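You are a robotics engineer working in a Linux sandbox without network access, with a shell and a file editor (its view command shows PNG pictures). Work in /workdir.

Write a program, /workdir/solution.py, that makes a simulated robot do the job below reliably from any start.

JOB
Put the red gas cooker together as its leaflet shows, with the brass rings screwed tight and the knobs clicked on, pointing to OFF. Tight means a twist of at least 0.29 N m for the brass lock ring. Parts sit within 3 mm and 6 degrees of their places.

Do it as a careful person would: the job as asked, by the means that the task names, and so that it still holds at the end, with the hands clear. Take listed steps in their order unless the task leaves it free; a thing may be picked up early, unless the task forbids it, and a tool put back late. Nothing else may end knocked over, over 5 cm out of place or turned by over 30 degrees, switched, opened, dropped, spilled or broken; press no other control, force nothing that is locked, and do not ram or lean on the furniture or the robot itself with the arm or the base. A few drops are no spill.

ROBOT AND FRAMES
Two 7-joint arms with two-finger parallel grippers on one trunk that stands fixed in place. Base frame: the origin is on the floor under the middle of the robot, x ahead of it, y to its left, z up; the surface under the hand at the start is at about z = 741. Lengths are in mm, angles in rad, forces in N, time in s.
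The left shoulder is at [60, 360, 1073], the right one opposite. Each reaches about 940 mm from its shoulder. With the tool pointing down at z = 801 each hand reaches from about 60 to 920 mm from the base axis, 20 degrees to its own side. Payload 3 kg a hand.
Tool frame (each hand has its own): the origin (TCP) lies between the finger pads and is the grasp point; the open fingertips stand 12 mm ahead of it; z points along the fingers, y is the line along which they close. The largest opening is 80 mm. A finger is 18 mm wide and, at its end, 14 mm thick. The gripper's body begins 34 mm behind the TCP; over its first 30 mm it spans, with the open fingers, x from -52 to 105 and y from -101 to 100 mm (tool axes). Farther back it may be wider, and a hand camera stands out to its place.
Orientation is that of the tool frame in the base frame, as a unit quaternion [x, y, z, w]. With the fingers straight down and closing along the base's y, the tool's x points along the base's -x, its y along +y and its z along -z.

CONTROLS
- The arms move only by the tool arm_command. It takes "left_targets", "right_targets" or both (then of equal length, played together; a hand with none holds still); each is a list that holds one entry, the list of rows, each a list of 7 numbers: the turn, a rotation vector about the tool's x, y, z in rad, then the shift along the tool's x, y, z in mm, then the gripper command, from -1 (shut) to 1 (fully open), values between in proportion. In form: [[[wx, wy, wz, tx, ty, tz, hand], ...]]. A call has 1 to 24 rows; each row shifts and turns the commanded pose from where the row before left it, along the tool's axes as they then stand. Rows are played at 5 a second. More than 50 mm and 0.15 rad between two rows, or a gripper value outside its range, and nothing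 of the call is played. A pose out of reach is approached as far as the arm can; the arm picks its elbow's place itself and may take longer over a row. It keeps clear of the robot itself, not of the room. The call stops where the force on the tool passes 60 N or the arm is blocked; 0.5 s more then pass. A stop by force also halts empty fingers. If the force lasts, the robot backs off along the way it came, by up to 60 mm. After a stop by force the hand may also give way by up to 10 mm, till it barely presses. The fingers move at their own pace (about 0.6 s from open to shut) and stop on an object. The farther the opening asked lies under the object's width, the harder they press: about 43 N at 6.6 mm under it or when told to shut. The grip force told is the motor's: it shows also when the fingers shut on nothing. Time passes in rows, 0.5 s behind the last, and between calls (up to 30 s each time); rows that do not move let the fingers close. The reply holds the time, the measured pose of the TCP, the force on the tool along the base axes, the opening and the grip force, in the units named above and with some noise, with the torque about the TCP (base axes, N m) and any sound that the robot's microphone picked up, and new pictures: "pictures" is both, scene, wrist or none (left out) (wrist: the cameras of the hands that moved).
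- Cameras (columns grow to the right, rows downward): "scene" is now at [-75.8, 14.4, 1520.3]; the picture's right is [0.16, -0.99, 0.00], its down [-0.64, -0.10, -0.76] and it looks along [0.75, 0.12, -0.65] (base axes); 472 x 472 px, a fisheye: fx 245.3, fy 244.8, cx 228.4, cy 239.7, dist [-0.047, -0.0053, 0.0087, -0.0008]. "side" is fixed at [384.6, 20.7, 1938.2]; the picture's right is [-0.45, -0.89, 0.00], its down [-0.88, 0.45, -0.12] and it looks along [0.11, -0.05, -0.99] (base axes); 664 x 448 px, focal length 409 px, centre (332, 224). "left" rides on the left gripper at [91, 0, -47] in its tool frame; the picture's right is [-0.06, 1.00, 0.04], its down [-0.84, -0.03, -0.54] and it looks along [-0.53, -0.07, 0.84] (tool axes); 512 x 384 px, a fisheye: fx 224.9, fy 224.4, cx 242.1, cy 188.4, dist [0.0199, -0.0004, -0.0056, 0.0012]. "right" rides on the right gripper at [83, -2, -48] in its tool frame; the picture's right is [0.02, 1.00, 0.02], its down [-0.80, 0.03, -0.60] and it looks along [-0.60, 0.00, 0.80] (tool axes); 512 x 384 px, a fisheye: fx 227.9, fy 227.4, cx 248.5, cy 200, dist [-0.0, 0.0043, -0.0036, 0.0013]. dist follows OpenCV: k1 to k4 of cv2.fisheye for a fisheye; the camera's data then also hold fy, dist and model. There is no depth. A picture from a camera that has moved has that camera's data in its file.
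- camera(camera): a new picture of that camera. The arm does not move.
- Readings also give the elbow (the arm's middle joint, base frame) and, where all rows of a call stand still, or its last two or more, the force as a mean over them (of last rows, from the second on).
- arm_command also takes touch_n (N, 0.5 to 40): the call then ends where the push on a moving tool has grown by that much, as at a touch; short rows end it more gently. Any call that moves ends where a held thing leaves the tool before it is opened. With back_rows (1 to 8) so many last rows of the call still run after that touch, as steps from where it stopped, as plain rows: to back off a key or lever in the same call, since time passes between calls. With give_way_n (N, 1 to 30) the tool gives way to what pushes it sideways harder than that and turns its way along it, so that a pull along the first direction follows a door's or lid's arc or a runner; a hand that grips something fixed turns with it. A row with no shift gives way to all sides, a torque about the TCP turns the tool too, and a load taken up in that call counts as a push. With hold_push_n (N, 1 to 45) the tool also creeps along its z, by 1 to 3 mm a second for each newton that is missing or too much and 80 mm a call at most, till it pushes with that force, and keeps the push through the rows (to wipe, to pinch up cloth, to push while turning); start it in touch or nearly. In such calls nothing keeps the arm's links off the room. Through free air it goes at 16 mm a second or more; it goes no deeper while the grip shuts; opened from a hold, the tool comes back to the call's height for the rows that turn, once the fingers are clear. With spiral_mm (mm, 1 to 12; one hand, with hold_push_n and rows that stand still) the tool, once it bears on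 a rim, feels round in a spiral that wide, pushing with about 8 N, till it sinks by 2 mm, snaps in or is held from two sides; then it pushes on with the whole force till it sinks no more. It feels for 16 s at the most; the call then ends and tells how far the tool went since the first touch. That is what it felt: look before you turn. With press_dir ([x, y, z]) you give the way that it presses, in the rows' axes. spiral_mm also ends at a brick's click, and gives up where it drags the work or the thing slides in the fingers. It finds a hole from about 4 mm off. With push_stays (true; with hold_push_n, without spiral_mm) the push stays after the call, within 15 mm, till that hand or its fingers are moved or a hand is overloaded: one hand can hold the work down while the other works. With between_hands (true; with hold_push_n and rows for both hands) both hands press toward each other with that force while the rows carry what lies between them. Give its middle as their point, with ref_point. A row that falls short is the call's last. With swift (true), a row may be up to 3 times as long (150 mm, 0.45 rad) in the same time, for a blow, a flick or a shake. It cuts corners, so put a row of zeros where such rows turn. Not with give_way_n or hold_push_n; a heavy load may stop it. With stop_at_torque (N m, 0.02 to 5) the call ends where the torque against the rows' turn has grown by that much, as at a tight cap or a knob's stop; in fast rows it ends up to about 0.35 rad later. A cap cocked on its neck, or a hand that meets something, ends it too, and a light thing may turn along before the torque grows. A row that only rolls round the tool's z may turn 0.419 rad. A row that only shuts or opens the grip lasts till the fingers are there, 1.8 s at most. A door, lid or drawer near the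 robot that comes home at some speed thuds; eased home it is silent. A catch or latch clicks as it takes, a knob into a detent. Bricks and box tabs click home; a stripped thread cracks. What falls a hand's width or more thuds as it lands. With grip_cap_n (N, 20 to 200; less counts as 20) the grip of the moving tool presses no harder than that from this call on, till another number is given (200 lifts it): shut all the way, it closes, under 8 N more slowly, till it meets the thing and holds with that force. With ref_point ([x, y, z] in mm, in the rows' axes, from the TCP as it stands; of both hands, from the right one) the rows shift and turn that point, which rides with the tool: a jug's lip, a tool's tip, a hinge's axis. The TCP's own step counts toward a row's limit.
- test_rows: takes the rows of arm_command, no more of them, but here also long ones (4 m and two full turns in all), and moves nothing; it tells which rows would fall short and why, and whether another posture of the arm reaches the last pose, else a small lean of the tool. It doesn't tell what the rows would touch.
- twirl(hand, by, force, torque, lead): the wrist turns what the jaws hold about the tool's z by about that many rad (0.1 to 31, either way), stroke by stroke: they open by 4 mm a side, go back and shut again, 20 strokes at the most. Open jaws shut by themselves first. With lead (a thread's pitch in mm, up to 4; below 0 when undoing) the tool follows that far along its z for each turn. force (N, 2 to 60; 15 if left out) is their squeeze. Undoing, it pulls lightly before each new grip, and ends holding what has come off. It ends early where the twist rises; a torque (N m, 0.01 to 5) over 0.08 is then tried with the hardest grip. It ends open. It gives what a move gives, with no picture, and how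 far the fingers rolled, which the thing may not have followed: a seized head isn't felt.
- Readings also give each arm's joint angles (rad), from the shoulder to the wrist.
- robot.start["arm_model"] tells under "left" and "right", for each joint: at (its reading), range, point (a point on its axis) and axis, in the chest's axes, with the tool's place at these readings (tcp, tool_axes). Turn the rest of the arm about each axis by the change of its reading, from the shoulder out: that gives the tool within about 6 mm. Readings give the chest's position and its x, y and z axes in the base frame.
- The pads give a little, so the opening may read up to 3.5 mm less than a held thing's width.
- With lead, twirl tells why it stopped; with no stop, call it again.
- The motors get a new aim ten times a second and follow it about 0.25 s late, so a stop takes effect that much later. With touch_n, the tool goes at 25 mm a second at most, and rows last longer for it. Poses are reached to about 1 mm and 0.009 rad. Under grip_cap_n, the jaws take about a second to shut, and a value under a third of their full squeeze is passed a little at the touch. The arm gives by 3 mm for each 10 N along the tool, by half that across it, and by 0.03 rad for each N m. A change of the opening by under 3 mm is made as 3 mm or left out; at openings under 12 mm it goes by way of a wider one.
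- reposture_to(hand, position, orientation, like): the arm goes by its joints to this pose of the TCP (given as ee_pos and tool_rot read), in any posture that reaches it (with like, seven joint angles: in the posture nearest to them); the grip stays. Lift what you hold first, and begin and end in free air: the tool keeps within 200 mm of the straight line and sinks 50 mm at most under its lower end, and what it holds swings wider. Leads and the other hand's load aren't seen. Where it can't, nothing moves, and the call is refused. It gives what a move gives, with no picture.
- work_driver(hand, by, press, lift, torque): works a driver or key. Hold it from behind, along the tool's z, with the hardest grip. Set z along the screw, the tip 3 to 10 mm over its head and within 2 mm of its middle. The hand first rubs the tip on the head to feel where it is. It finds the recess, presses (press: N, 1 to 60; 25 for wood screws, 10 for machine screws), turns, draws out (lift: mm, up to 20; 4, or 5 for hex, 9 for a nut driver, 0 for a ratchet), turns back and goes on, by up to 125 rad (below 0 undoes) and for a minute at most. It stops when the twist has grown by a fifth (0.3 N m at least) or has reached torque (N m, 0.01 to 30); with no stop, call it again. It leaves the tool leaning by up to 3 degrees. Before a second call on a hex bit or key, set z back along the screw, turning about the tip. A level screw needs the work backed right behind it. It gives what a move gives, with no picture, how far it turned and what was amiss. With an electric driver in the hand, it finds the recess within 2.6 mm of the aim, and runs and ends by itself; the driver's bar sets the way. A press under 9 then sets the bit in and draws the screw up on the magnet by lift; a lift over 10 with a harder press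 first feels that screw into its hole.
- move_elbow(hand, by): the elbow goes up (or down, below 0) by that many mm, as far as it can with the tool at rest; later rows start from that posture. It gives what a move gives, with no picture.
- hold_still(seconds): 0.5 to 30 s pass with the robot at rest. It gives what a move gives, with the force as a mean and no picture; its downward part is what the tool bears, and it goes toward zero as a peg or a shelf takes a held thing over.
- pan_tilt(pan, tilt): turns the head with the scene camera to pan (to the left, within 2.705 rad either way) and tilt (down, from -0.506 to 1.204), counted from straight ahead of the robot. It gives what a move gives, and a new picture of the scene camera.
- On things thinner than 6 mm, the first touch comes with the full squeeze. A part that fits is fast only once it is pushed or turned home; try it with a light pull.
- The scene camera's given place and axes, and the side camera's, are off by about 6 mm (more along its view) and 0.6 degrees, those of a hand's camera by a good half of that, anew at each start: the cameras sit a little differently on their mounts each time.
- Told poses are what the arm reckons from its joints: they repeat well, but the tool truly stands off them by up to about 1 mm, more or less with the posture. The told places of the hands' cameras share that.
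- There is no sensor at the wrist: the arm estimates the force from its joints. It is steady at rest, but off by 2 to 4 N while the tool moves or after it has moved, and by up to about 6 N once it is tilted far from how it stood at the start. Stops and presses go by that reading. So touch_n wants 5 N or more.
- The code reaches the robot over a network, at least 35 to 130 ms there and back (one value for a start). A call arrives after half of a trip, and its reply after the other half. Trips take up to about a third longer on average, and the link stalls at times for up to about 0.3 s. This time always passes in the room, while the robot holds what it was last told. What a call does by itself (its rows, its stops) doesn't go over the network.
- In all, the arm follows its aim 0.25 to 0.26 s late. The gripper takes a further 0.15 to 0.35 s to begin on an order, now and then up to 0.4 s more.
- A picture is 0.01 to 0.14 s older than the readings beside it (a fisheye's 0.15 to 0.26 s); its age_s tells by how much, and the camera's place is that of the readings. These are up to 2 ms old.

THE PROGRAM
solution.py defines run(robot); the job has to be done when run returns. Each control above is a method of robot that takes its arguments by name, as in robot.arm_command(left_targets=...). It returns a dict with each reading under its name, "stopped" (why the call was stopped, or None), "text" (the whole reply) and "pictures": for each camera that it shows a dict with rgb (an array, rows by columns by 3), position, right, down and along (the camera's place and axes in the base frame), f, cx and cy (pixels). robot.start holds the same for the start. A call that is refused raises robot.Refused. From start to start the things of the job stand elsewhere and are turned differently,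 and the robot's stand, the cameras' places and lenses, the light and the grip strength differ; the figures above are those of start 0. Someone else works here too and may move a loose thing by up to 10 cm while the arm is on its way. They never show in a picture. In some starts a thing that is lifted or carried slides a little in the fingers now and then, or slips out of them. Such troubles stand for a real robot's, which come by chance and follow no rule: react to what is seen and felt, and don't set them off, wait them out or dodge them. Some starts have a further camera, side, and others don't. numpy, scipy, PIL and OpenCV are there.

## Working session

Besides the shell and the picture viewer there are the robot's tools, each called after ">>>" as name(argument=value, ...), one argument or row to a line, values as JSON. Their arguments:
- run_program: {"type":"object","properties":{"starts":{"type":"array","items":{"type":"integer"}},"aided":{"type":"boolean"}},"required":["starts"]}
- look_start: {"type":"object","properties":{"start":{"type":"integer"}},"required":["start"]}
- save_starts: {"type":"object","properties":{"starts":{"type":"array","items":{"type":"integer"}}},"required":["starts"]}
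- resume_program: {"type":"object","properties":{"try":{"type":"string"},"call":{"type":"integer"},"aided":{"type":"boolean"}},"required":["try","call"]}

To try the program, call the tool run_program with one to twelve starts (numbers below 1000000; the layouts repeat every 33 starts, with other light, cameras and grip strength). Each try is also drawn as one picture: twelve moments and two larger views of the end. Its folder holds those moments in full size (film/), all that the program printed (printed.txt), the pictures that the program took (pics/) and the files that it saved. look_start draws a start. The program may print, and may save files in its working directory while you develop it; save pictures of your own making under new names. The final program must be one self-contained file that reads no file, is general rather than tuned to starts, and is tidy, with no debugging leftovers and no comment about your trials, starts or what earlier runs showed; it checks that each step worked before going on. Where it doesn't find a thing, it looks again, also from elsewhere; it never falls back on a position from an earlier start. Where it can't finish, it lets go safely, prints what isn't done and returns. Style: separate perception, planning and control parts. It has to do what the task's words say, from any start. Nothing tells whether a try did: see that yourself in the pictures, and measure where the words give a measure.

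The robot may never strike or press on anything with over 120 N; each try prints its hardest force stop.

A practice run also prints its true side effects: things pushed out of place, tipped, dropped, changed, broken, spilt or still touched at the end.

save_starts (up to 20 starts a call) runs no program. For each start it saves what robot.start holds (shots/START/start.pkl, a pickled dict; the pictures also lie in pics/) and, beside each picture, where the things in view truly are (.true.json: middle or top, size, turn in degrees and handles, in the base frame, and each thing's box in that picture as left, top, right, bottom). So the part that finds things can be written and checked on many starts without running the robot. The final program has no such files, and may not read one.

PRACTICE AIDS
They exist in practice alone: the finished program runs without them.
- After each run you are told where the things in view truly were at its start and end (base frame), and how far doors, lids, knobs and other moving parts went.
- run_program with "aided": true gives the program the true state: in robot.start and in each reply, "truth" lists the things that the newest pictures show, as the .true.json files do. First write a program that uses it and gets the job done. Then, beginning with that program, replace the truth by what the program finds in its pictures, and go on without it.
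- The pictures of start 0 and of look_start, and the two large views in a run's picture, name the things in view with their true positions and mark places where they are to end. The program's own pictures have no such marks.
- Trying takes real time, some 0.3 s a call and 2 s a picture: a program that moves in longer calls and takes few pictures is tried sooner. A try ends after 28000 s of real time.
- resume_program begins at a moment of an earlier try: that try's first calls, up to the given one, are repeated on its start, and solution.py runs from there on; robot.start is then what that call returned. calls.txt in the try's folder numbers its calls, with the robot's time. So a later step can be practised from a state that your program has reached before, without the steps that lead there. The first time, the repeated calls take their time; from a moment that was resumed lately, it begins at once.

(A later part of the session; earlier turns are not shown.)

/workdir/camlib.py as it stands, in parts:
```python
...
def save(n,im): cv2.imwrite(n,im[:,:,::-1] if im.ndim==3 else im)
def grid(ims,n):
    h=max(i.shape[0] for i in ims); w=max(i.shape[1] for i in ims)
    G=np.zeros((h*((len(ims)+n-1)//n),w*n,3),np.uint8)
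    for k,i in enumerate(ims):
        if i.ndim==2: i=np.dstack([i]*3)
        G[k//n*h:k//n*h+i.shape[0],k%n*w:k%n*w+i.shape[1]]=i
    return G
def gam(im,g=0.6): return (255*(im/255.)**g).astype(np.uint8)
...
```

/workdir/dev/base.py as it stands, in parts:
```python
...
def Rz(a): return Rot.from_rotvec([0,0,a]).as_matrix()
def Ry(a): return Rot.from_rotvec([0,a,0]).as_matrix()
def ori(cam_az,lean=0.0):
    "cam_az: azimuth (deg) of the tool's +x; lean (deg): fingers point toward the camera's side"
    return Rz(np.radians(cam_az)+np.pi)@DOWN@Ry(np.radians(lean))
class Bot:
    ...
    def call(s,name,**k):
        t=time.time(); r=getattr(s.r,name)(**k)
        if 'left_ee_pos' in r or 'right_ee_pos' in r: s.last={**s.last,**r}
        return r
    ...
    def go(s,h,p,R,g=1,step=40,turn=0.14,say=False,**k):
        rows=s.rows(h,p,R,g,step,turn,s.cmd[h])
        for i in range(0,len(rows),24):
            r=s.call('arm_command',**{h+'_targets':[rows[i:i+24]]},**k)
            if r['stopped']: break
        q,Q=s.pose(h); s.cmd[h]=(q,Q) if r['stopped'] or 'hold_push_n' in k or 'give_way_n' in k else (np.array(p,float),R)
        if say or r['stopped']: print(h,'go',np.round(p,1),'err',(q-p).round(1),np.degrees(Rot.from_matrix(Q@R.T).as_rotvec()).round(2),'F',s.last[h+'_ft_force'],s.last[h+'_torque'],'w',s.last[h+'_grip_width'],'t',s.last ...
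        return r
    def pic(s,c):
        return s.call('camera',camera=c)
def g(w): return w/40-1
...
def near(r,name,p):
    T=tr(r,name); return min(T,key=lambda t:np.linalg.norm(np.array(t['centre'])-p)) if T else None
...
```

```bash
cd /workdir; d=$(ls -d runs/* | tail -1); head -12 $d/printed.txt
```

```text
TRY 0 6.5 200 lift 0.0 38.3 [-1.2, -1.2, 3.8]
right go [ 520.3 -332.5  811.9] err [0.2 0.1 0.2] [ 0.08 -0.24  0.16] F [-0.9, -1.1, -0.8] [0.08, -0.12, -0.03] w 0.0 t 10.8 None
   up {'centre': [566.0, -334.0, 746.0], 'yaw': 79.0, 'tilt': 0, 'foot_top_z': [740.0, 753.0]} in tool from tip [  0.9   2.7 103.3] dist 103.3 w 0.0 38.8 [-0.1, -0.8, -0.7]
   later {'centre': [566.0, -334.0, 746.0], 'yaw': 79.0, 'tilt': 0, 'foot_top_z': [740.0, 753.0]} in tool from tip [  1.1   2.1 102.9] dist 102.9 w 0.0 38.2 [-1.4, 0.1, 1.3]
{'centre': [566.0, -334.0, 746.0], 'yaw': 79.0, 'tilt': 0, 'foot_top_z': [740.0, 753.0]}
TRY 12 6.3 200 lift 5.0 54.1 [-0.2, 0.7, 3.0]
right go [ 525.7 -334.   811.6] err [0.2 0.1 0.1] [0.07 0.07 0.09] F [-1.8, -1.2, -1.1] [-0.05, -0.12, 0.09] w 2.0 t 39.4 None
   up {'centre': [565.0, -335.0, 828.0], 'yaw': 79.0, 'tilt': 1, 'foot_top_z': [819.0, 836.0]} in tool from tip [  0.7 -39.9  32.2] dist 51.3 w 2.0 54.2 [-0.8, -1.5, -0.8]
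   later {'centre': [564.0, -334.0, 827.0], 'yaw': 79.0, 'tilt': 1, 'foot_top_z': [818.0, 836.0]} in tool from tip [  0.3 -39.4  32.4] dist 51.0 w 2.0 53.8 [-1.5, -0.3, -1.0]
{'centre': [566.0, -334.0, 746.0], 'yaw': 79.0, 'tilt': 0, 'foot_top_z': [740.0, 753.0]}
TRY 12 6.3 200 roll 5.3 53.9 [-1.3, 0.4, 6.3]
right go [ 507.9 -334.   759.7] err [ 1.3 -0.3  1.4] [-0.   -1.17  0.  ] F [0.0, -0.5, 4.4] [0.06, -0.41, -0.06] w 2.6 t 64.8 None
```

```bash
cd /workdir; cat dev/base.py > solution.py; cat >> solution.py <<'E'
def run(robot):
    b=Bot(robot); h='right'
    c=np.array([558.1,-332.5,739.6]); B=np.array([798.9,-93.8,796.])
    def pose(c,r,z,phi):
        R=Ry(-np.radians(phi))@ori(270); return c+[-r,0,z]-12.3*R[:,2],R
    def grip(v,**k):
        r=b.call('arm_command',right_targets=[[[0,0,0,0,0,0,v]]],**k); print('grip',r['right_grip_width'],r['right_gripper_force'],r['right_ft_force'],r['right_ee_pos'])
    b.go(h,*pose(c,53,120,0),g(20)); phi=14; tip=6.6; r0=52.8
    b.go(h,*pose(c,r0,tip+25,phi),g(17)); b.go(h,*pose(c,r0,tip,phi),g(17),touch_n=8)
    grip(-1,grip_cap_n=28)
    b.go(h,*pose(c,r0,9,26),-1,turn=0.04); b.go(h,*pose(c,r0,27,36),-1,step=3)
    b.go(h,*pose(c,r0,140,37),-1,step=20,grip_cap_n=200)
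    b.go(h,*pose(B,r0,70,38),-1); b.go(h,*pose(B,50.4,44,38),-1,say=True)
    t=near(b.pic(h),'drip',B); print(t); d=np.r_[(B-t['centre'])[:2],0]
    b.go(h,*pose(B+d,50.4,8,38),-1,step=3,touch_n=7,say=True); print(near(b.pic(h),'drip',B))
    p,R=b.cmd[h]; b.go(h,p+3*Z,R,-1); grip(g(13)); print(near(b.pic(h),'drip',B)); b.go(h,p+3*Z-25*R[:,2],R,g(13),say=True); b.go(h,p+100*Z-25*R[:,2],R,g(60))
    print(near(b.pic(h),'drip',B))
    p=np.array([480,-184,754.]); R=ori(290)
    b.go(h,p+[0,0,130],R,g(60)); b.go(h,p+[0,0,15],R,g(60)); b.go(h,p,R,g(60),touch_n=8); grip(-1,grip_cap_n=30)
    R=ori(20); b.go(h,p+[0,0,130],R,-1); b.go(h,B+80*Z,R,-1); b.go(h,B+48*Z,R,-1)
    t=near(b.pic(h),'lock',B); print(t); d=np.r_[(B-t['centre'])[:2],0]
    r=b.go(h,B+d*0.5+10*Z,R,-1,step=2,touch_n=7,say=True); print(r['text'][-300:]); print(near(b.pic(h),'lock',B))
    print('MARK')
    for i in range(7):
        r=b.call('arm_command',right_targets=[[[0,0,0.1,0,0,0,-1]]*5],hold_push_n=5); print(i,r['right_ee_pos'],r['right_ft_force'],r['right_torque'],r['stopped'],r['text'].split('head pan')[1][20:], near(b.pic(h),'lock',B))
E
```

```text
(no output)
```

>>> run_program(
  starts=[2],
  aided=true,
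)

```text
start 2: the program ran to its end; ended at 48 s after 42 calls; force stops 0; side effects: cooker lock0 is still touched; picture: runs/008_start2/film.png
truly, at the start (base frame, mm): gas cooker middle [779.0, -14.0, 782.0], turned -90.0 degrees; drip bowl middle [539.0, 236.0, 746.0], turned 119.0 degrees; large flame spreader middle [538.0, -119.0, 751.0], turned 77.0 degrees; large burner cover middle [613.0, 74.0, 745.0], turned 73.0 degrees; round pot stand middle [805.0, 328.0, 771.0], turned -87.0 degrees; drip bowl middle [558.0, -332.0, 746.0], turned 87.0 degrees; small flame spreader middle [557.0, 126.0, 751.0], turned -116.0 degrees; small burner cover middle [450.0, -17.0, 745.0], turned -108.0 degrees; round pot stand middle [873.0, -315.0, 771.0], turned 64.0 degrees; brass lock ring middle [480.0, -184.0, 746.0], turned 67.0 degrees; cooker knob middle [616.0, -169.0, 753.0], turned 95.0 degrees; brass lock ring middle [637.0, -50.0, 746.0], turned -153.0 degrees; cooker knob middle [666.0, 205.0, 753.0], turned 83.0 degrees; brass dome middle [657.0, 427.0, 748.0], turned 114.0 degrees; wooden crank grip middle [602.0, 486.0, 760.0], turned 46.0 degrees; thumb nut middle [745.0, 428.0, 747.0], turned 100.0 degrees
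truly, at the end (base frame, mm): gas cooker middle [780.0, -13.0, 782.0], turned -90.0 degrees; drip bowl middle [539.0, 236.0, 746.0], turned 119.0 degrees; large flame spreader middle [538.0, -119.0, 751.0], turned 77.0 degrees; large burner cover middle [613.0, 74.0, 745.0], turned 73.0 degrees; round pot stand middle [805.0, 328.0, 771.0], turned -87.0 degrees; drip bowl middle [767.0, -247.0, 746.0], turned 28.0 degrees; small flame spreader middle [557.0, 126.0, 751.0], turned -116.0 degrees; small burner cover middle [450.0, -17.0, 745.0], turned -108.0 degrees; round pot stand middle [876.0, -317.0, 771.0], turned 64.0 degrees; brass lock ring middle [799.0, -93.0, 826.0], turned -45.0 degrees; cooker knob middle [616.0, -169.0, 753.0], turned 95.0 degrees; brass lock ring middle [637.0, -50.0, 746.0], turned -153.0 degrees; cooker knob middle [666.0, 205.0, 753.0], turned 83.0 degrees; gas cooker leaflet middle [1006.0, -19.0, 870.0], turned -93.0 degrees; brass dome middle [657.0, 427.0, 748.0], turned 114.0 degrees; wooden crank grip middle [602.0, 486.0, 760.0], turned 46.0 degrees
d): the force on the tool changed by as much as was asked; the commanded pose now lies on the row's line, as far along as the tool got
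{'centre': [795.0, -142.0, 845.0], 'yaw': 0.0, 'tilt': 64, 'foot_top_z': [768.0, 922.0]}
grip 12.5 0.2 [-2.0, 0.0, 0.4] [758.3, -98.8, 830.2]
{'centre': [763.0, -249.0, 760.0], 'yaw': 34.0, 'tilt': 17, 'foot_top_z': [729.0, 790.0]}
right go [745.7 -99.1 852.8] err [-0.9  0.6 -2.1] [0.09 0.43 0.02] F [-0.8, -0.9, 1.3] [-0.11, 0.19, 0.11] w 12.5 t 20.3 None
{'centre': [767.0, -247.0, 746.0], 'yaw': 28.0, 'tilt': 0, 'foot_top_z': [740.0, 753.0]}
grip 43.2 27.5 [-0.6, -0.3, 2.6] [478.7, -184.3, 754.1]
{'centre': [798.0, -93.0, 834.0], 'yaw': 155.0, 'tilt': 2, 'foot_top_z': [826.0, 842.0]}
right go [799.3 -94.2 806. ] err [-0.3  1.4 31.6] [-0.06  0.34 -0.08] F [0.0, 0.4, 0.4] [-0.08, -0.11, -0.03] w 43.2 t 36.5 stopped in row 7 (right hand): the force on the tool changed by as much as was asked; the commanded pose now lies on the row's line, as far along as the tool got
, -0.524]
chest position: [0.0, 0.0, 1073.1]
chest axes: [[1.0, 0.0, 0.0], [0.0, 1.0, 0.0], [0.0, 0.0, 1.0]]
head pan, tilt: [0.164, 0.93]
stopped in row 7 (right hand): the force on the tool changed by as much as was asked; the commanded pose now lies on the row's line, as far along as the tool got
{'centre': [799.0, -93.0, 830.0], 'yaw': 155.0, 'tilt': 4, 'foot_top_z': [821.0, 839.0]}
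MARK
0 [799.2, -92.3, 837.4] [3.8, 0.2, 4.3] [0.06, -0.21, 0.02] None ] {'centre': [799.0, -92.0, 830.0], 'yaw': 127.0, 'tilt': 4, 'foot_top_z': [821.0, 839.0]}
1 [799.2, -91.7, 837.6] [3.7, 0.2, 4.4] [0.03, -0.27, -0.12] None ] {'centre': [799.0, -91.0, 830.0], 'yaw': 98.0, 'tilt': 4, 'foot_top_z': [821.0, 839.0]}
2 [799.5, -91.5, 837.9] [4.4, 2.0, 4.3] [0.03, -0.26, 0.1] None ] {'centre': [799.0, -91.0, 830.0], 'yaw': 69.0, 'tilt': 4, 'foot_top_z': [821.0, 840.0]}
3 [799.6, -91.5, 838.6] [4.1, 3.2, 4.0] [-0.05, -0.22, -0.1] None ] {'centre': [799.0, -91.0, 831.0], 'yaw': 41.0, 'tilt': 5, 'foot_top_z': [821.0, 841.0]}
4 [800.1, -92.0, 838.9] [3.8, 0.1, 6.2] [0.2, -0.36, 0.07] None ] {'centre': [800.0, -92.0, 831.0], 'yaw': 12.0, 'tilt': 4, 'foot_top_z': [822.0, 841.0]}
5 [799.9, -92.5, 838.8] [4.2, 1.6, 3.4] [-0.17, -0.37, -0.06] None ] {'centre': [800.0, -92.0, 831.0], 'yaw': -16.0, 'tilt': 3, 'foot_top_z': [823.0, 840.0]}
6 [799.1, -93.1, 832.8] [3.9, 0.4, -1.4] [-0.03, -0.16, 0.05] None ] {'centre': [799.0, -93.0, 826.0], 'yaw': -45.0, 'tilt': 3, 'foot_top_z': [817.0, 834.0]}
```

```bash
cd /workdir; d=$(ls -d runs/* | tail -1); head -20 $d/printed.txt; tail -1 $d/calls.txt
```

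```text
grip 6.3 28.0 [-1.1, 0.2, 2.5] [502.3, -332.3, 759.8]
right go [740.9 -93.8 849.7] err [ 16.5  -5.7 -21.1] [-0.91  5.39 -1.6 ] F [-13.9, -17.1, 42.6] [-0.85, -1.27, -0.45] w 2.6 t 16.4 None
{'centre': [793.0, -142.0, 844.0], 'yaw': 1.0, 'tilt': 63, 'foot_top_z': [768.0, 920.0]}
right go [746.8 -45.6 813.7] err [ 12.6 -54.5  15.2] [-1.13  4.79 -2.19] F [-2.2, -4.0, 4.6] [-0.42, -0.09, -0.2] w 2.6 t 17.6 stopped in row 3 (right hand): the force on the tool changed by as much as was asked; the commanded pose now lies on the row's line, as far along as the tool got
{'centre': [795.0, -142.0, 845.0], 'yaw': 0.0, 'tilt': 64, 'foot_top_z': [768.0, 922.0]}
grip 12.5 0.2 [-2.0, 0.0, 0.4] [758.3, -98.8, 830.2]
{'centre': [763.0, -249.0, 760.0], 'yaw': 34.0, 'tilt': 17, 'foot_top_z': [729.0, 790.0]}
right go [745.7 -99.1 852.8] err [-0.9  0.6 -2.1] [0.09 0.43 0.02] F [-0.8, -0.9, 1.3] [-0.11, 0.19, 0.11] w 12.5 t 20.3 None
{'centre': [767.0, -247.0, 746.0], 'yaw': 28.0, 'tilt': 0, 'foot_top_z': [740.0, 753.0]}
grip 43.2 27.5 [-0.6, -0.3, 2.6] [478.7, -184.3, 754.1]
{'centre': [798.0, -93.0, 834.0], 'yaw': 155.0, 'tilt': 2, 'foot_top_z': [826.0, 842.0]}
right go [799.3 -94.2 806. ] err [-0.3  1.4 31.6] [-0.06  0.34 -0.08] F [0.0, 0.4, 0.4] [-0.08, -0.11, -0.03] w 43.2 t 36.5 stopped in row 7 (right hand): the force on the tool changed by as much as was asked; the commanded pose now lies on the row's line, as far along as the tool got
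, -0.524]
chest position: [0.0, 0.0, 1073.1]
chest axes: [[1.0, 0.0, 0.0], [0.0, 1.0, 0.0], [0.0, 0.0, 1.0]]
head pan, tilt: [0.164, 0.93]
stopped in row 7 (right hand): the force on the tool changed by as much as was asked; the commanded pose now lies on the row's line, as far along as the tool got
{'centre': [799.0, -93.0, 830.0], 'yaw': 155.0, 'tilt': 4, 'foot_top_z': [821.0, 839.0]}
MARK
0 [799.2, -92.3, 837.4] [3.8, 0.2, 4.3] [0.06, -0.21, 0.02] None ] {'centre': [799.0, -92.0, 830.0], 'yaw': 127.0, 'tilt': 4, 'foot_top_z': [821.0, 839.0]}
42 48.2 s camera
```

```bash
cd /workdir; d=runs/008_start2; ls $d/film; sed -n 5,14p $d/calls.txt; ls $d/pics/*.png | head -8; python3 -c "
from camlib import *; import glob
f=sorted(glob.glob('$d/film/*'))[1:5]+sorted(glob.glob('$d/pics/*right.png'))[1:3]
ims=[cv2.imread(p)[:,:,::-1] for p in f]; print([i.shape for i in ims])
save('v/a.png',grid([gam(cv2.resize(i[int(.2*len(i)):int(.8*len(i)),int(.35*len(i)):] if k<4 else i,(640,560) if k<4 else (640,480),interpolation=cv2.INTER_CUBIC),.7) for k,i in enumerate(ims)],3))"
```

```text
00_0s.png
01_6s.png
02_11s.png
03_11s.png
04_16s.png
05_22s.png
06_28s.png
07_34s.png
08_40s.png
09_40s.png
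10_45s.png
11_48s.png
5 9.7 s arm_command
6 11.4 s arm_command
7 13.2 s arm_command
8 15.6 s arm_command
9 16.4 s arm_command
10 16.4 s camera
11 17.6 s arm_command
12 17.6 s camera
13 18.4 s arm_command
14 19.4 s arm_command
runs/008_start2/pics/000_left.png
runs/008_start2/pics/000_right.png
runs/008_start2/pics/000_scene.png
runs/008_start2/pics/000_side.png
runs/008_start2/pics/012_right.png
runs/008_start2/pics/015_right.png
runs/008_start2/pics/018_right.png
runs/008_start2/pics/022_right.png
[(400, 640, 3), (400, 640, 3), (400, 640, 3), (400, 640, 3), (384, 512, 3), (384, 512, 3)]
```

View /workdir/v/a.png

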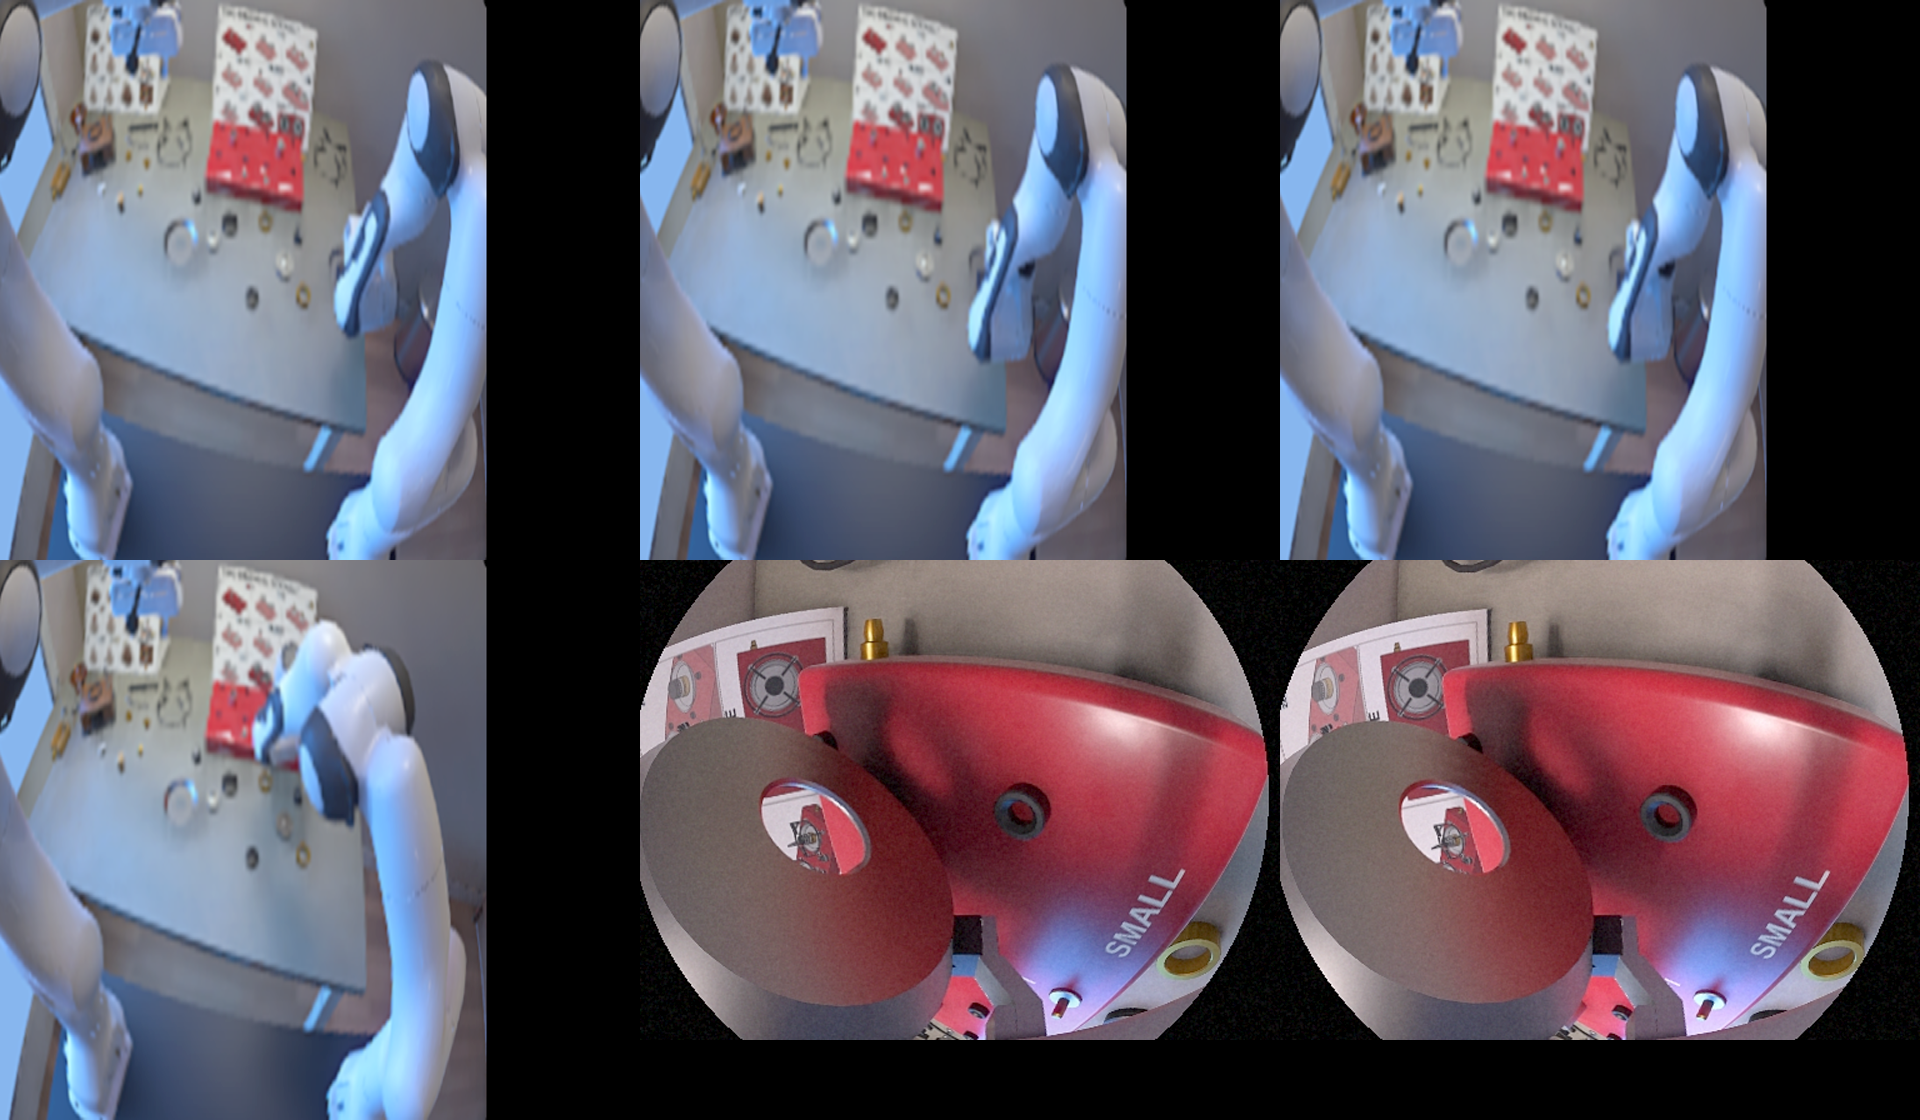

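```bash
cd /workdir; cp solution.py dev/exp_bowl.py; cat dev/base.py > solution.py; cat >> solution.py <<'E'
def run(robot):
    b=Bot(robot); h='right'; B=np.array([798.9,-93.8,796.])
    def pose(c,r,z,phi):
        R=Ry(-np.radians(phi))@ori(270); return c+[-r,0,z]-12.3*R[:,2],R
    def say(): print(b.last['clock'],b.last['right_ee_pos'],b.last['right_joint angles'],b.last['right_elbow'],b.last['right_ft_force'],b.last['right_grip_width'],b.last['stopped'])
    say(); print(near(b.pic(h),'drip',b.pose(h)[0]))
    rows=b.rows(h,*pose(B,52.8,70,38),-1); print(robot.test_rows(right_targets=[rows]))
    for r in rows: b.call('arm_command',right_targets=[[r]]); say()
    print(near(b.pic(h),'drip',B))
E
```

```text
(no output)
```

>>> resume_program(
  try="runs/008_start2",
  call=7,
  aided=true,
)

```text
start 2: the program ran to its end; ended at 23 s after 12 calls; force stops 0; side effects: cooker bowl1 is still touched; picture: runs/009_start2/film.png
truly, at the start (base frame, mm): gas cooker middle [779.0, -14.0, 782.0], turned -90.0 degrees; drip bowl middle [539.0, 236.0, 746.0], turned 119.0 degrees; large flame spreader middle [538.0, -119.0, 751.0], turned 77.0 degrees; large burner cover middle [613.0, 74.0, 745.0], turned 73.0 degrees; round pot stand middle [805.0, 328.0, 771.0], turned -87.0 degrees; drip bowl middle [558.0, -332.0, 746.0], turned 87.0 degrees; small flame spreader middle [557.0, 126.0, 751.0], turned -116.0 degrees; small burner cover middle [450.0, -17.0, 745.0], turned -108.0 degrees; round pot stand middle [873.0, -315.0, 771.0], turned 64.0 degrees; brass lock ring middle [480.0, -184.0, 746.0], turned 67.0 degrees; cooker knob middle [616.0, -169.0, 753.0], turned 95.0 degrees; brass lock ring middle [637.0, -50.0,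 746.0], turned -153.0 degrees; cooker knob middle [666.0, 205.0, 753.0], turned 83.0 degrees; brass dome middle [657.0, 427.0, 748.0], turned 114.0 degrees; wooden crank grip middle [602.0, 486.0, 760.0], turned 46.0 degrees; thumb nut middle [745.0, 428.0, 747.0], turned 100.0 degrees
truly, at the end (base frame, mm): gas cooker middle [779.0, -14.0, 782.0], turned -90.0 degrees; drip bowl middle [539.0, 236.0, 746.0], turned 119.0 degrees; large flame spreader middle [538.0, -119.0, 751.0], turned 77.0 degrees; large burner cover middle [613.0, 74.0, 745.0], turned 73.0 degrees; round pot stand middle [805.0, 328.0, 771.0], turned -87.0 degrees; drip bowl middle [799.0, -95.0, 864.0], turned 85.0 degrees; small flame spreader middle [557.0, 126.0, 751.0], turned -116.0 degrees; small burner cover middle [450.0, -17.0, 745.0], turned -108.0 degrees; round pot stand middle [873.0, -315.0, 771.0], turned 64.0 degrees; brass lock ring middle [480.0, -184.0, 746.0], turned 67.0 degrees; cooker knob middle [616.0, -169.0, 753.0], turned 95.0 degrees; brass lock ring middle [637.0, -50.0, 746.0], turned -153.0 degrees; cooker knob middle [666.0, 205.0, 753.0], turned 83.0 degrees; gas cooker leaflet middle [1006.0, -19.0, 870.0], turned -93.0 degrees; brass dome middle [657.0, 427.0, 748.0], turned 114.0 degrees; wooden crank grip middle [602.0, 486.0, 760.0], turned 46.0 degrees
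3.0, 12.0], 'yaw': -108.0, 'tilt': 0, 'foot_top_z': [740.0, 751.0]}, {'name': 'round pot stand', 'centre': [873.0, -315.0, 771.0], 'size': [149.0, 149.0, 63.0], 'yaw': 64.0, 'tilt': 0, 'foot_top_z': [740.0, 802.0]}, {'name': 'brass lock ring', 'centre': [480.0, -184.0, 746.0], 'size': [45.0, 45.0, 14.0], 'yaw': 67.0, 'tilt': 0, 'foot_top_z': [740.0, 753.0]}, {'name': 'cooker knob', 'centre': [616.0, -169.0, 753.0], 'size': [32.0, 32.0, 27.0], 'yaw': 95.0, 'tilt': 0, 'foot_top_z': [740.0, 766.0]}, {'name': 'brass lock ring', 'centre': [637.0, -50.0, 746.0], 'size': [45.0, 45.0, 14.0], 'yaw': -153.0, 'tilt': 0, 'foot_top_z': [740.0, 753.0]}, {'name': 'cooker knob', 'centre': [666.0, 205.0, 753.0], 'size': [32.0, 32.0, 27.0], 'yaw': 83.0, 'tilt': 0, 'foot_top_z': [740.0, 766.0]}, {'name': 'brass dome', 'centre': [657.0, 427.0, 748.0], 'size': [20.0, 20.0, 18.0], 'yaw': 114.0, 'tilt': 0, 'foot_top_z': [739.0, 757.0]}, {'name': 'wooden crank grip', 'centre': [602.0, 486.0, 760.0], 'size': [30.0, 30.0, 41.0], 'yaw': 46.0, 'tilt': 0, 'foot_top_z': [739.0, 780.0]}, {'name': 'thumb nut', 'centre': [745.0, 428.0, 747.0], 'size': [28.0, 28.0, 15.0], 'yaw': 100.0, 'tilt': 0, 'foot_top_z': [740.0, 755.0]}], 'pictures': {}}
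14.2 [544.8, -305.6, 880.1] [0.459, 0.183, -0.271, 2.71, 0.223, -0.244, -1.599] [191.1, -320.0, 1369.0] [-2.2, -1.7, -1.2] 3.0 None
15.0 [570.0, -278.0, 879.8] [0.539, 0.248, -0.29, 2.623, 0.283, -0.236, -1.59] [204.0, -301.1, 1360.0] [-0.9, -1.3, 0.3] 3.0 None
16.0 [593.9, -252.0, 879.3] [0.646, 0.316, -0.344, 2.532, 0.346, -0.216, -1.585] [214.0, -279.1, 1348.9] [-1.9, -1.1, 0.4] 3.0 None
17.5 [618.4, -227.2, 878.2] [0.721, 0.387, -0.384, 2.436, 0.377, -0.194, -1.564] [223.2, -257.0, 1337.0] [-1.3, -0.2, 0.3] 3.0 None
18.5 [642.2, -200.6, 878.1] [0.777, 0.457, -0.41, 2.34, 0.398, -0.171, -1.531] [231.0, -238.0, 1323.0] [-1.6, -1.5, 0.1] 3.0 None
19.4 [666.9, -173.1, 878.3] [0.852, 0.538, -0.463, 2.232, 0.417, -0.134, -1.492] [235.9, -215.0, 1307.0] [-2.8, -0.8, -0.7] 3.0 None
20.4 [691.0, -146.8, 877.1] [0.888, 0.616, -0.49, 2.122, 0.426, -0.099, -1.449] [243.1, -196.1, 1289.0] [-0.7, -1.0, 0.3] 3.0 None
22.0 [715.4, -121.0, 877.3] [0.932, 0.702, -0.532, 2.002, 0.428, -0.047, -1.4] [247.9, -178.0, 1268.8] [-2.2, -0.9, -0.8] 3.0 None
23.0 [739.2, -93.7, 877.5] [0.955, 0.785, -0.56, 1.876, 0.426, -0.002, -1.347] [253.9, -163.0, 1246.9] [-1.6, -1.5, -0.6] 3.0 None
{'centre': [799.0, -95.0, 865.0], 'yaw': 85.0, 'tilt': 2, 'foot_top_z': [856.0, 873.0]}
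```

```bash
cd /workdir; grep -o "'text': '[^']*'" runs/009_start2/printed.txt; grep -o "^{'stopped.\{0,200\}" runs/009_start2/printed.txt; cat dev/base.py > solution.py; cat >> solution.py <<'E'
def run(robot):
    b=Bot(robot); h='right'; B=np.array([798.9,-93.8,796.])
    def pose(c,r,z,phi):
        R=Ry(-np.radians(phi))@ori(270); return c+[-r,0,z]-12.3*R[:,2],R
    def say(): print(b.last['clock'],b.last['right_ee_pos'],b.last['right_joint angles'],b.last['right_elbow'],b.last['right_ft_force'],b.last['right_grip_width'],b.last['stopped'])
    say(); print(near(b.pic(h),'drip',b.pose(h)[0])); print(robot.start['text'][-400:])
    b.call('hold_still',seconds=0.5); say()
    rows=b.rows(h,*pose(B,50.4,44,38),-1); print(robot.test_rows(right_targets=[rows])['text'])
    for r in rows: b.call('arm_command',right_targets=[[r]]); say()
    print(b.last['text'][-400:])
    b.call('hold_still',seconds=0.5); say()
    print(near(b.pic(h),'drip',B))
E
```

```text
'text': 'every row is in reach'
{'stopped': None, 'text': 'every row is in reach', 'every row is in reach': '', 'truth': [{'name': 'gas cooker', 'centre': [779.0, -14.0, 782.0], 'size': [380.0, 200.0, 86.0], 'yaw': -90.0, 'tilt': 0, 'foot_to
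```

>>> resume_program(
  try="runs/008_start2",
  call=8,
  aided=true,
)

```text
start 2: the program ran to its end; ended at 20 s after 7 calls; force stops 0; side effects: cooker bowl1 is still touched; picture: runs/010_start2/film.png
truly, at the start (base frame, mm): gas cooker middle [779.0, -14.0, 782.0], turned -90.0 degrees; drip bowl middle [539.0, 236.0, 746.0], turned 119.0 degrees; large flame spreader middle [538.0, -119.0, 751.0], turned 77.0 degrees; large burner cover middle [613.0, 74.0, 745.0], turned 73.0 degrees; round pot stand middle [805.0, 328.0, 771.0], turned -87.0 degrees; drip bowl middle [558.0, -332.0, 746.0], turned 87.0 degrees; small flame spreader middle [557.0, 126.0, 751.0], turned -116.0 degrees; small burner cover middle [450.0, -17.0, 745.0], turned -108.0 degrees; round pot stand middle [873.0, -315.0, 771.0], turned 64.0 degrees; brass lock ring middle [480.0, -184.0, 746.0], turned 67.0 degrees; cooker knob middle [616.0, -169.0, 753.0], turned 95.0 degrees; brass lock ring middle [637.0, -50.0, 746.0], turned -153.0 degrees; cooker knob middle [666.0, 205.0, 753.0], turned 83.0 degrees; brass dome middle [657.0, 427.0, 748.0], turned 114.0 degrees; wooden crank grip middle [602.0, 486.0, 760.0], turned 46.0 degrees; thumb nut middle [745.0, 428.0, 747.0], turned 100.0 degrees
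truly, at the end (base frame, mm): gas cooker middle [781.0, -12.0, 782.0], turned -90.0 degrees; drip bowl middle [539.0, 236.0, 746.0], turned 119.0 degrees; large flame spreader middle [538.0, -119.0, 751.0], turned 77.0 degrees; large burner cover middle [613.0, 74.0, 745.0], turned 73.0 degrees; round pot stand middle [805.0, 328.0, 771.0], turned -87.0 degrees; drip bowl middle [775.0, -135.0, 859.0], turned 3.0 degrees; small flame spreader middle [557.0, 126.0, 751.0], turned -116.0 degrees; small burner cover middle [450.0, -17.0, 745.0], turned -108.0 degrees; round pot stand middle [873.0, -315.0, 771.0], turned 64.0 degrees; brass lock ring middle [480.0, -184.0, 746.0], turned 67.0 degrees; cooker knob middle [616.0, -169.0, 753.0], turned 95.0 degrees; brass lock ring middle [637.0, -50.0, 746.0], turned -153.0 degrees; cooker knob middle [666.0, 205.0, 753.0], turned 83.0 degrees; gas cooker leaflet middle [1006.0, -19.0, 870.0], turned -93.0 degrees; brass dome middle [657.0, 427.0, 748.0], turned 114.0 degrees; wooden crank grip middle [602.0, 486.0, 760.0], turned 46.0 degrees
15.6 [756.6, -99.0, 833.0] [0.813, 0.862, -0.466, 1.724, 0.291, 0.187, -1.258] [284.9, -176.0, 1223.1] [-9.6, -11.8, 9.4] 2.6 None
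{'centre': [794.0, -140.0, 846.0], 'yaw': 1.0, 'tilt': 66, 'foot_top_z': [769.0, 922.0]}
ight_torque: [-0.42, -0.41, -0.24]
right_grip_width: 2.6
right_gripper_force: 54.4
right_joint angles: [0.813, 0.862, -0.466, 1.724, 0.291, 0.187, -1.258]
right_elbow: [284.9, -176.0, 1223.1]
right joints allow a turn about the tool's z of: [3.84, -3.316]
chest position: [-0.4, -0.2, 1073.2]
chest axes: [[1.0, 0.0, 0.0004], [0.0, 1.0, 0.0002], [-0.0004, -0.0002, 1.0]]
head pan, tilt: [0.164, 0.93]
16.8 [756.7, -98.9, 833.0] [0.813, 0.862, -0.466, 1.724, 0.291, 0.185, -1.26] [285.1, -177.0, 1223.0] [-9.1, -11.3, 8.8] 2.6 None
every row is in reach
17.6 [747.9, -95.0, 834.3] [0.826, 0.843, -0.454, 1.784, 0.302, 0.089, -1.265] [280.1, -175.1, 1228.0] [-4.1, -7.9, -1.6] 2.6 None
18.4 [740.0, -91.9, 843.4] [0.862, 0.827, -0.471, 1.848, 0.309, -0.028, -1.255] [272.0, -170.0, 1233.0] [-3.5, -5.1, -0.7] 2.6 None
 -0.7]
right_torque: [0.01, 0.22, -0.22]
right_grip_width: 2.6
right_gripper_force: 54.1
right_joint angles: [0.862, 0.827, -0.471, 1.848, 0.309, -0.028, -1.255]
right_elbow: [272.0, -170.0, 1233.0]
right joints allow a turn about the tool's z of: [4.014, -3.491]
chest position: [0.0, -0.1, 1073.2]
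chest axes: [[1.0, 0.0, 0.0], [0.0, 1.0, 0.0001], [0.0, -0.0001, 1.0]]
head pan, tilt: [0.164, 0.93]
19.5 [740.0, -91.8, 843.5] [0.862, 0.827, -0.471, 1.848, 0.309, -0.028, -1.255] [272.0, -170.0, 1233.0] [-3.6, -5.1, -0.6] 2.6 None
{'centre': [775.0, -135.0, 859.0], 'yaw': 3.0, 'tilt': 60, 'foot_top_z': [784.0, 934.0]}
```

```bash
cd /workdir; cat dev/base.py > solution.py; cat >> solution.py <<'E'
def run(robot):
    b=Bot(robot); h='right'
    print({k:v for k,v in robot.start.items() if k not in('pictures','truth','arm_model','text') and 'left' not in k}); print(robot.start['text'].split('head pan')[1])
    p,R=b.pose(h)
    for q,Q in [(p,Ry(-0.4)@R),(p+[700,0,100],R),(p+[-300,0,100],R),(p+[0,0,100],Rz(-3.1)@R),([560,330,1050],R)]:
        r=robot.test_rows(right_targets=[b.rows(h,q,Q,-1,step=100,turn=0.5)]); print([k for k in r if k not in('truth',)],r['text'])
E
```

```text
(no output)
```

>>> resume_program(
  try="runs/008_start2",
  call=6,
)

```text
start 2: the program ran to its end; ended at 12 s after 5 calls; force stops 0; side effects: cooker bowl1 is still touched; picture: runs/011_start2/film.png
truly, at the start (base frame, mm): gas cooker middle [779.0, -14.0, 782.0], turned -90.0 degrees; drip bowl middle [539.0, 236.0, 746.0], turned 119.0 degrees; large flame spreader middle [538.0, -119.0, 751.0], turned 77.0 degrees; large burner cover middle [613.0, 74.0, 745.0], turned 73.0 degrees; round pot stand middle [805.0, 328.0, 771.0], turned -87.0 degrees; drip bowl middle [558.0, -332.0, 746.0], turned 87.0 degrees; small flame spreader middle [557.0, 126.0, 751.0], turned -116.0 degrees; small burner cover middle [450.0, -17.0, 745.0], turned -108.0 degrees; round pot stand middle [873.0, -315.0, 771.0], turned 64.0 degrees; brass lock ring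 middle [480.0, -184.0, 746.0], turned 67.0 degrees; cooker knob middle [616.0, -169.0, 753.0], turned 95.0 degrees; brass lock ring middle [637.0, -50.0, 746.0], turned -153.0 degrees; cooker knob middle [666.0, 205.0, 753.0], turned 83.0 degrees; brass dome middle [657.0, 427.0, 748.0], turned 114.0 degrees; wooden crank grip middle [602.0, 486.0, 760.0], turned 46.0 degrees; thumb nut middle [745.0, 428.0, 747.0], turned 100.0 degrees
truly, at the end (base frame, mm): gas cooker middle [779.0, -14.0, 782.0], turned -90.0 degrees; drip bowl middle [539.0, 236.0, 746.0], turned 119.0 degrees; large flame spreader middle [538.0, -119.0, 751.0], turned 77.0 degrees; large burner cover middle [613.0, 74.0, 745.0], turned 73.0 degrees; round pot stand middle [805.0, 328.0, 771.0], turned -87.0 degrees; drip bowl middle [560.0, -333.0, 751.0], turned 85.0 degrees; small flame spreader middle [557.0, 126.0, 751.0], turned -116.0 degrees; small burner cover middle [450.0, -17.0, 745.0], turned -108.0 degrees; round pot stand middle [873.0, -315.0, 771.0], turned 64.0 degrees; brass lock ring middle [480.0, -184.0, 746.0], turned 67.0 degrees; cooker knob middle [616.0, -169.0, 753.0], turned 95.0 degrees; brass lock ring middle [637.0, -50.0, 746.0], turned -153.0 degrees; cooker knob middle [666.0, 205.0, 753.0], turned 83.0 degrees; brass dome middle [657.0, 427.0, 748.0], turned 114.0 degrees; wooden crank grip middle [602.0, 486.0, 760.0], turned 46.0 degrees; thumb nut middle [745.0, 428.0, 747.0], turned 100.0 degrees
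{'stopped': None, 'clock': 11.4, 'right_ee_pos': [502.7, -332.1, 768.7], 'right_tool_rot': [-0.687, 0.688, -0.165, 0.166], 'right_ft_force': [-1.6, -0.5, -0.2], 'right_torque': [0.04, -0.28, -0.01], 'right_grip_width': 3.6, 'right_gripper_force': 25.0, 'right_joint angles': [0.192, 0.532, -0.112, 2.721, -0.014, -0.576, -1.447], 'right_elbow': [288.9, -325.0, 1304.1], "right joints allow a turn about the tool's z of": [3.84, -2.443], 'chest position': [0.0, 0.0, 1073.2], 'chest axes': [[1.0, 0.0, 0.0], [0.0, 1.0, 0.0], [0.0, 0.0, 1.0]], 'head pan, tilt': [0.164, 0.93]}
, tilt: [0.164, 0.93]
['stopped', 'text', 'right hand would fall short', 'pictures'] right hand would fall short: row 1 (row 1: joint 6 at its end (1 is at the shoulder); short by 0.0 mm and 0.401 rad; no clear posture reaches the last pose from here; it does with the tool turned by [0.0, -0.262, 0.0] rad about the base axes)
['stopped', 'text', 'right hand would fall short', 'pictures'] right hand would fall short: row 6, 7, 8 (row 6: the arm is stretched; short by 85.0 mm and 0.0 rad; no clear posture reaches the last pose from here)
['stopped', 'text', 'right hand would fall short', 'pictures'] right hand would fall short: row 1, 2, 3, 4 (row 1: joint 6 at its end (1 is at the shoulder); short by 69.0 mm and 0.0 rad; no clear posture reaches the last pose from here)
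['stopped', 'text', 'every row is in reach', 'pictures'] every row is in reach
['stopped', 'text', 'right hand would fall short', 'pictures'] right hand would fall short: row 7, 8 (row 7: the arm would meet the other arm; short by 32.0 mm and 0.0 rad; no clear posture reaches the last pose from here; it does with the tool turned by [0.332, -0.367, 0.175] rad about the base axes)
```

```bash
cd /workdir; python3 - <<'E'
s=open('dev/base.py').read()
s=s.replace("s.cmd[h]=(q,Q) if r['stopped'] or","short=np.linalg.norm(q-p)>6 or Rot.from_matrix(Q@R.T).magnitude()>0.05; say=say or short; s.cmd[h]=(q,Q) if short or r['stopped'] or")
open('dev/base.py','w').write(s)
E
cat dev/base.py > solution.py; cat >> solution.py <<'E'
def run(robot):
    b=Bot(robot); h='right'
    c=np.array([558.1,-332.5,739.6]); B=np.array([798.9,-93.8,796.])
    def pose(c,r,z,phi):
        R=Ry(-np.radians(phi))@ori(270); return c+[-r,0,z]-12.3*R[:,2],R
    def grip(v,**k):
        r=b.call('arm_command',right_targets=[[[0,0,0,0,0,0,v]]],**k); print('grip',r['right_grip_width'],r['right_gripper_force'],r['right_ft_force'],r['right_ee_pos'])
    b.go(h,*pose(c,53,120,0),g(20)); phi=14; tip=6.6; r0=52.8
    b.go(h,*pose(c,r0,tip+25,phi),g(17)); b.go(h,*pose(c,r0,tip,phi),g(17),touch_n=8)
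    grip(-1,grip_cap_n=28)
    b.go(h,*pose(c,r0,8,22),-1,turn=0.04); b.go(h,*pose(c,r0,45,22),-1,step=4)
    b.go(h,*pose(c,r0,140,30),-1,step=20,grip_cap_n=200)
    b.go(h,*pose(B,r0,70,38),-1); b.go(h,*pose(B,50.4,44,38),-1,say=True)
    t=near(b.pic(h),'drip',B); print(t); d=np.r_[(B-t['centre'])[:2],0]
    b.go(h,*pose(B+d,50.4,44,38),-1)
    b.go(h,*pose(B+d,50.4,6,38),-1,step=3,touch_n=7,say=True); print(near(b.pic(h),'drip',B))
    p,R=b.cmd[h]; b.go(h,p+3*Z,R,-1); grip(g(13)); print(near(b.pic(h),'drip',B)); b.go(h,p+3*Z-25*R[:,2],R,g(13),say=True); b.go(h,p+100*Z-25*R[:,2],R,g(60))
    print(near(b.pic(h),'drip',B))
    p=np.array([480,-184,754.]); R=ori(290)
    b.go(h,p+[0,0,130],R,g(60)); b.go(h,p+[0,0,15],R,g(60)); b.go(h,p,R,g(60),touch_n=8); grip(-1,grip_cap_n=30)
    R=ori(20); b.go(h,p+[0,0,130],R,-1); b.go(h,B+80*Z,R,-1); b.go(h,B+48*Z,R,-1)
    t=near(b.pic(h),'lock',B); print(t); d=np.r_[(B-t['centre'])[:2],0]
    b.go(h,B+d*0.7+48*Z,R,-1,say=True)
    r=b.go(h,B+d*0.7+10*Z,R,-1,step=2,touch_n=10,say=True); print(near(b.pic(h),'lock',B))
E
```

```text
(no output)
```

>>> run_program(
  starts=[2],
  aided=true,
)

```text
start 2: the program ran to its end; ended at 43 s after 30 calls; force stops 1, the hardest at 60 N; side effects: cooker lock0 is still touched; picture: runs/012_start2/film.png
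truly, at the start (base frame, mm): gas cooker middle [779.0, -14.0, 782.0], turned -90.0 degrees; drip bowl middle [539.0, 236.0, 746.0], turned 119.0 degrees; large flame spreader middle [538.0, -119.0, 751.0], turned 77.0 degrees; large burner cover middle [613.0, 74.0, 745.0], turned 73.0 degrees; round pot stand middle [805.0, 328.0, 771.0], turned -87.0 degrees; drip bowl middle [558.0, -332.0, 746.0], turned 87.0 degrees; small flame spreader middle [557.0, 126.0, 751.0], turned -116.0 degrees; small burner cover middle [450.0, -17.0, 745.0], turned -108.0 degrees; round pot stand middle [873.0, -315.0, 771.0], turned 64.0 degrees; brass lock ring middle [480.0, -184.0, 746.0], turned 67.0 degrees; cooker knob middle [616.0, -169.0, 753.0], turned 95.0 degrees; brass lock ring middle [637.0, -50.0, 746.0], turned -153.0 degrees; cooker knob middle [666.0, 205.0, 753.0], turned 83.0 degrees; brass dome middle [657.0, 427.0, 748.0], turned 114.0 degrees; wooden crank grip middle [602.0, 486.0, 760.0], turned 46.0 degrees; thumb nut middle [745.0, 428.0, 747.0], turned 100.0 degrees
truly, at the end (base frame, mm): gas cooker middle [779.0, -13.0, 782.0], turned -90.0 degrees; drip bowl middle [539.0, 236.0, 746.0], turned 119.0 degrees; large flame spreader middle [538.0, -119.0, 751.0], turned 77.0 degrees; large burner cover middle [613.0, 74.0, 745.0], turned 73.0 degrees; round pot stand middle [805.0, 328.0, 771.0], turned -87.0 degrees; drip bowl middle [798.0, -94.0, 802.0], turned 85.0 degrees; small flame spreader middle [557.0, 126.0, 751.0], turned -116.0 degrees; small burner cover middle [450.0, -17.0, 745.0], turned -108.0 degrees; round pot stand middle [873.0, -315.0, 771.0], turned 64.0 degrees; brass lock ring middle [799.0, -94.0, 812.0], turned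 155.0 degrees; cooker knob middle [616.0, -169.0, 753.0], turned 95.0 degrees; brass lock ring middle [637.0, -50.0, 746.0], turned -153.0 degrees; cooker knob middle [666.0, 205.0, 753.0], turned 83.0 degrees; gas cooker leaflet middle [1006.0, -19.0, 870.0], turned -93.0 degrees; brass dome middle [657.0, 427.0, 748.0], turned 114.0 degrees; wooden crank grip middle [602.0, 486.0, 760.0], turned 46.0 degrees
grip 6.6 28.7 [-1.0, -0.1, 2.8] [502.6, -332.8, 759.5]
right go [740.9 -93.8 849.7] err [0.9 0.  0.3] [ 0.16 -0.05 -0.2 ] F [-1.6, -1.3, -0.1] [0.07, 0.13, 0.21] w 3.0 t 17.1 None
{'centre': [801.0, -95.0, 837.0], 'yaw': 84.0, 'tilt': 2, 'foot_top_z': [827.0, 846.0]}
right go [738.8 -92.6 811.7] err [ 0.6 -0.5  3.4] [ 0.05 -0.3  -0.15] F [-1.4, -0.5, 2.8] [0.14, 0.12, 0.14] w 3.0 t 21.6 stopped in row 13 (right hand): the force on the tool changed by as much as was asked; the commanded pose now lies on the row's line, as far along as the tool got
{'centre': [799.0, -94.0, 803.0], 'yaw': 84.0, 'tilt': 1, 'foot_top_z': [795.0, 811.0]}
grip 12.9 0.1 [-1.9, 0.0, 3.0] [739.2, -93.1, 818.2]
{'centre': [799.0, -94.0, 802.0], 'yaw': 85.0, 'tilt': 0, 'foot_top_z': [795.0, 809.0]}
right go [723.9 -93.1 837.7] err [ 0.3 -0.8 -0.7] [0.08 0.08 0.03] F [-0.4, -0.4, 0.8] [-0.04, 0.18, -0.01] w 12.9 t 24.3 None
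{'centre': [799.0, -94.0, 802.0], 'yaw': 85.0, 'tilt': 0, 'foot_top_z': [795.0, 809.0]}
grip 43.6 27.5 [-1.3, -0.4, 1.8] [479.4, -184.2, 754.9]
{'centre': [798.0, -94.0, 835.0], 'yaw': 157.0, 'tilt': 0, 'foot_top_z': [827.0, 842.0]}
right go [799.5 -93.7 844. ] err [-0.3 -0.3 -1.4] [-0.04  0.23 -0.3 ] F [-1.9, -0.3, -0.1] [-0.08, -0.18, 0.07] w 43.6 t 39.4 None
right go [799.5 -93.7 806. ] err [-0.5 -0.1 15.1] [-0.04  0.23 -0.3 ] F [-1.8, -0.4, 2.8] [0.0, -0.16, 0.08] w 43.2 t 43.0 stopped in row 15 (right hand): the force on the tool changed by as much as was asked; the commanded pose now lies on the row's line, as far along as the tool got
{'centre': [799.0, -94.0, 812.0], 'yaw': 155.0, 'tilt': 0, 'foot_top_z': [805.0, 819.0]}
```

```bash
cd /workdir; d=$(ls -d runs/* | tail -1); echo $d; head -4 $d/printed.txt; tail -1 $d/calls.txt
```

```text
runs/012_start2
grip 6.6 28.7 [-1.0, -0.1, 2.8] [502.6, -332.8, 759.5]
right go [740.9 -93.8 849.7] err [0.9 0.  0.3] [ 0.16 -0.05 -0.2 ] F [-1.6, -1.3, -0.1] [0.07, 0.13, 0.21] w 3.0 t 17.1 None
{'centre': [801.0, -95.0, 837.0], 'yaw': 84.0, 'tilt': 2, 'foot_top_z': [827.0, 846.0]}
right go [738.8 -92.6 811.7] err [ 0.6 -0.5  3.4] [ 0.05 -0.3  -0.15] F [-1.4, -0.5, 2.8] [0.14, 0.12, 0.14] w 3.0 t 21.6 stopped in row 13 (right hand): the force on the tool changed by as much as was asked; the commanded pose now lies on the row's line, as far along as the tool got
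30 43.1 s camera
```

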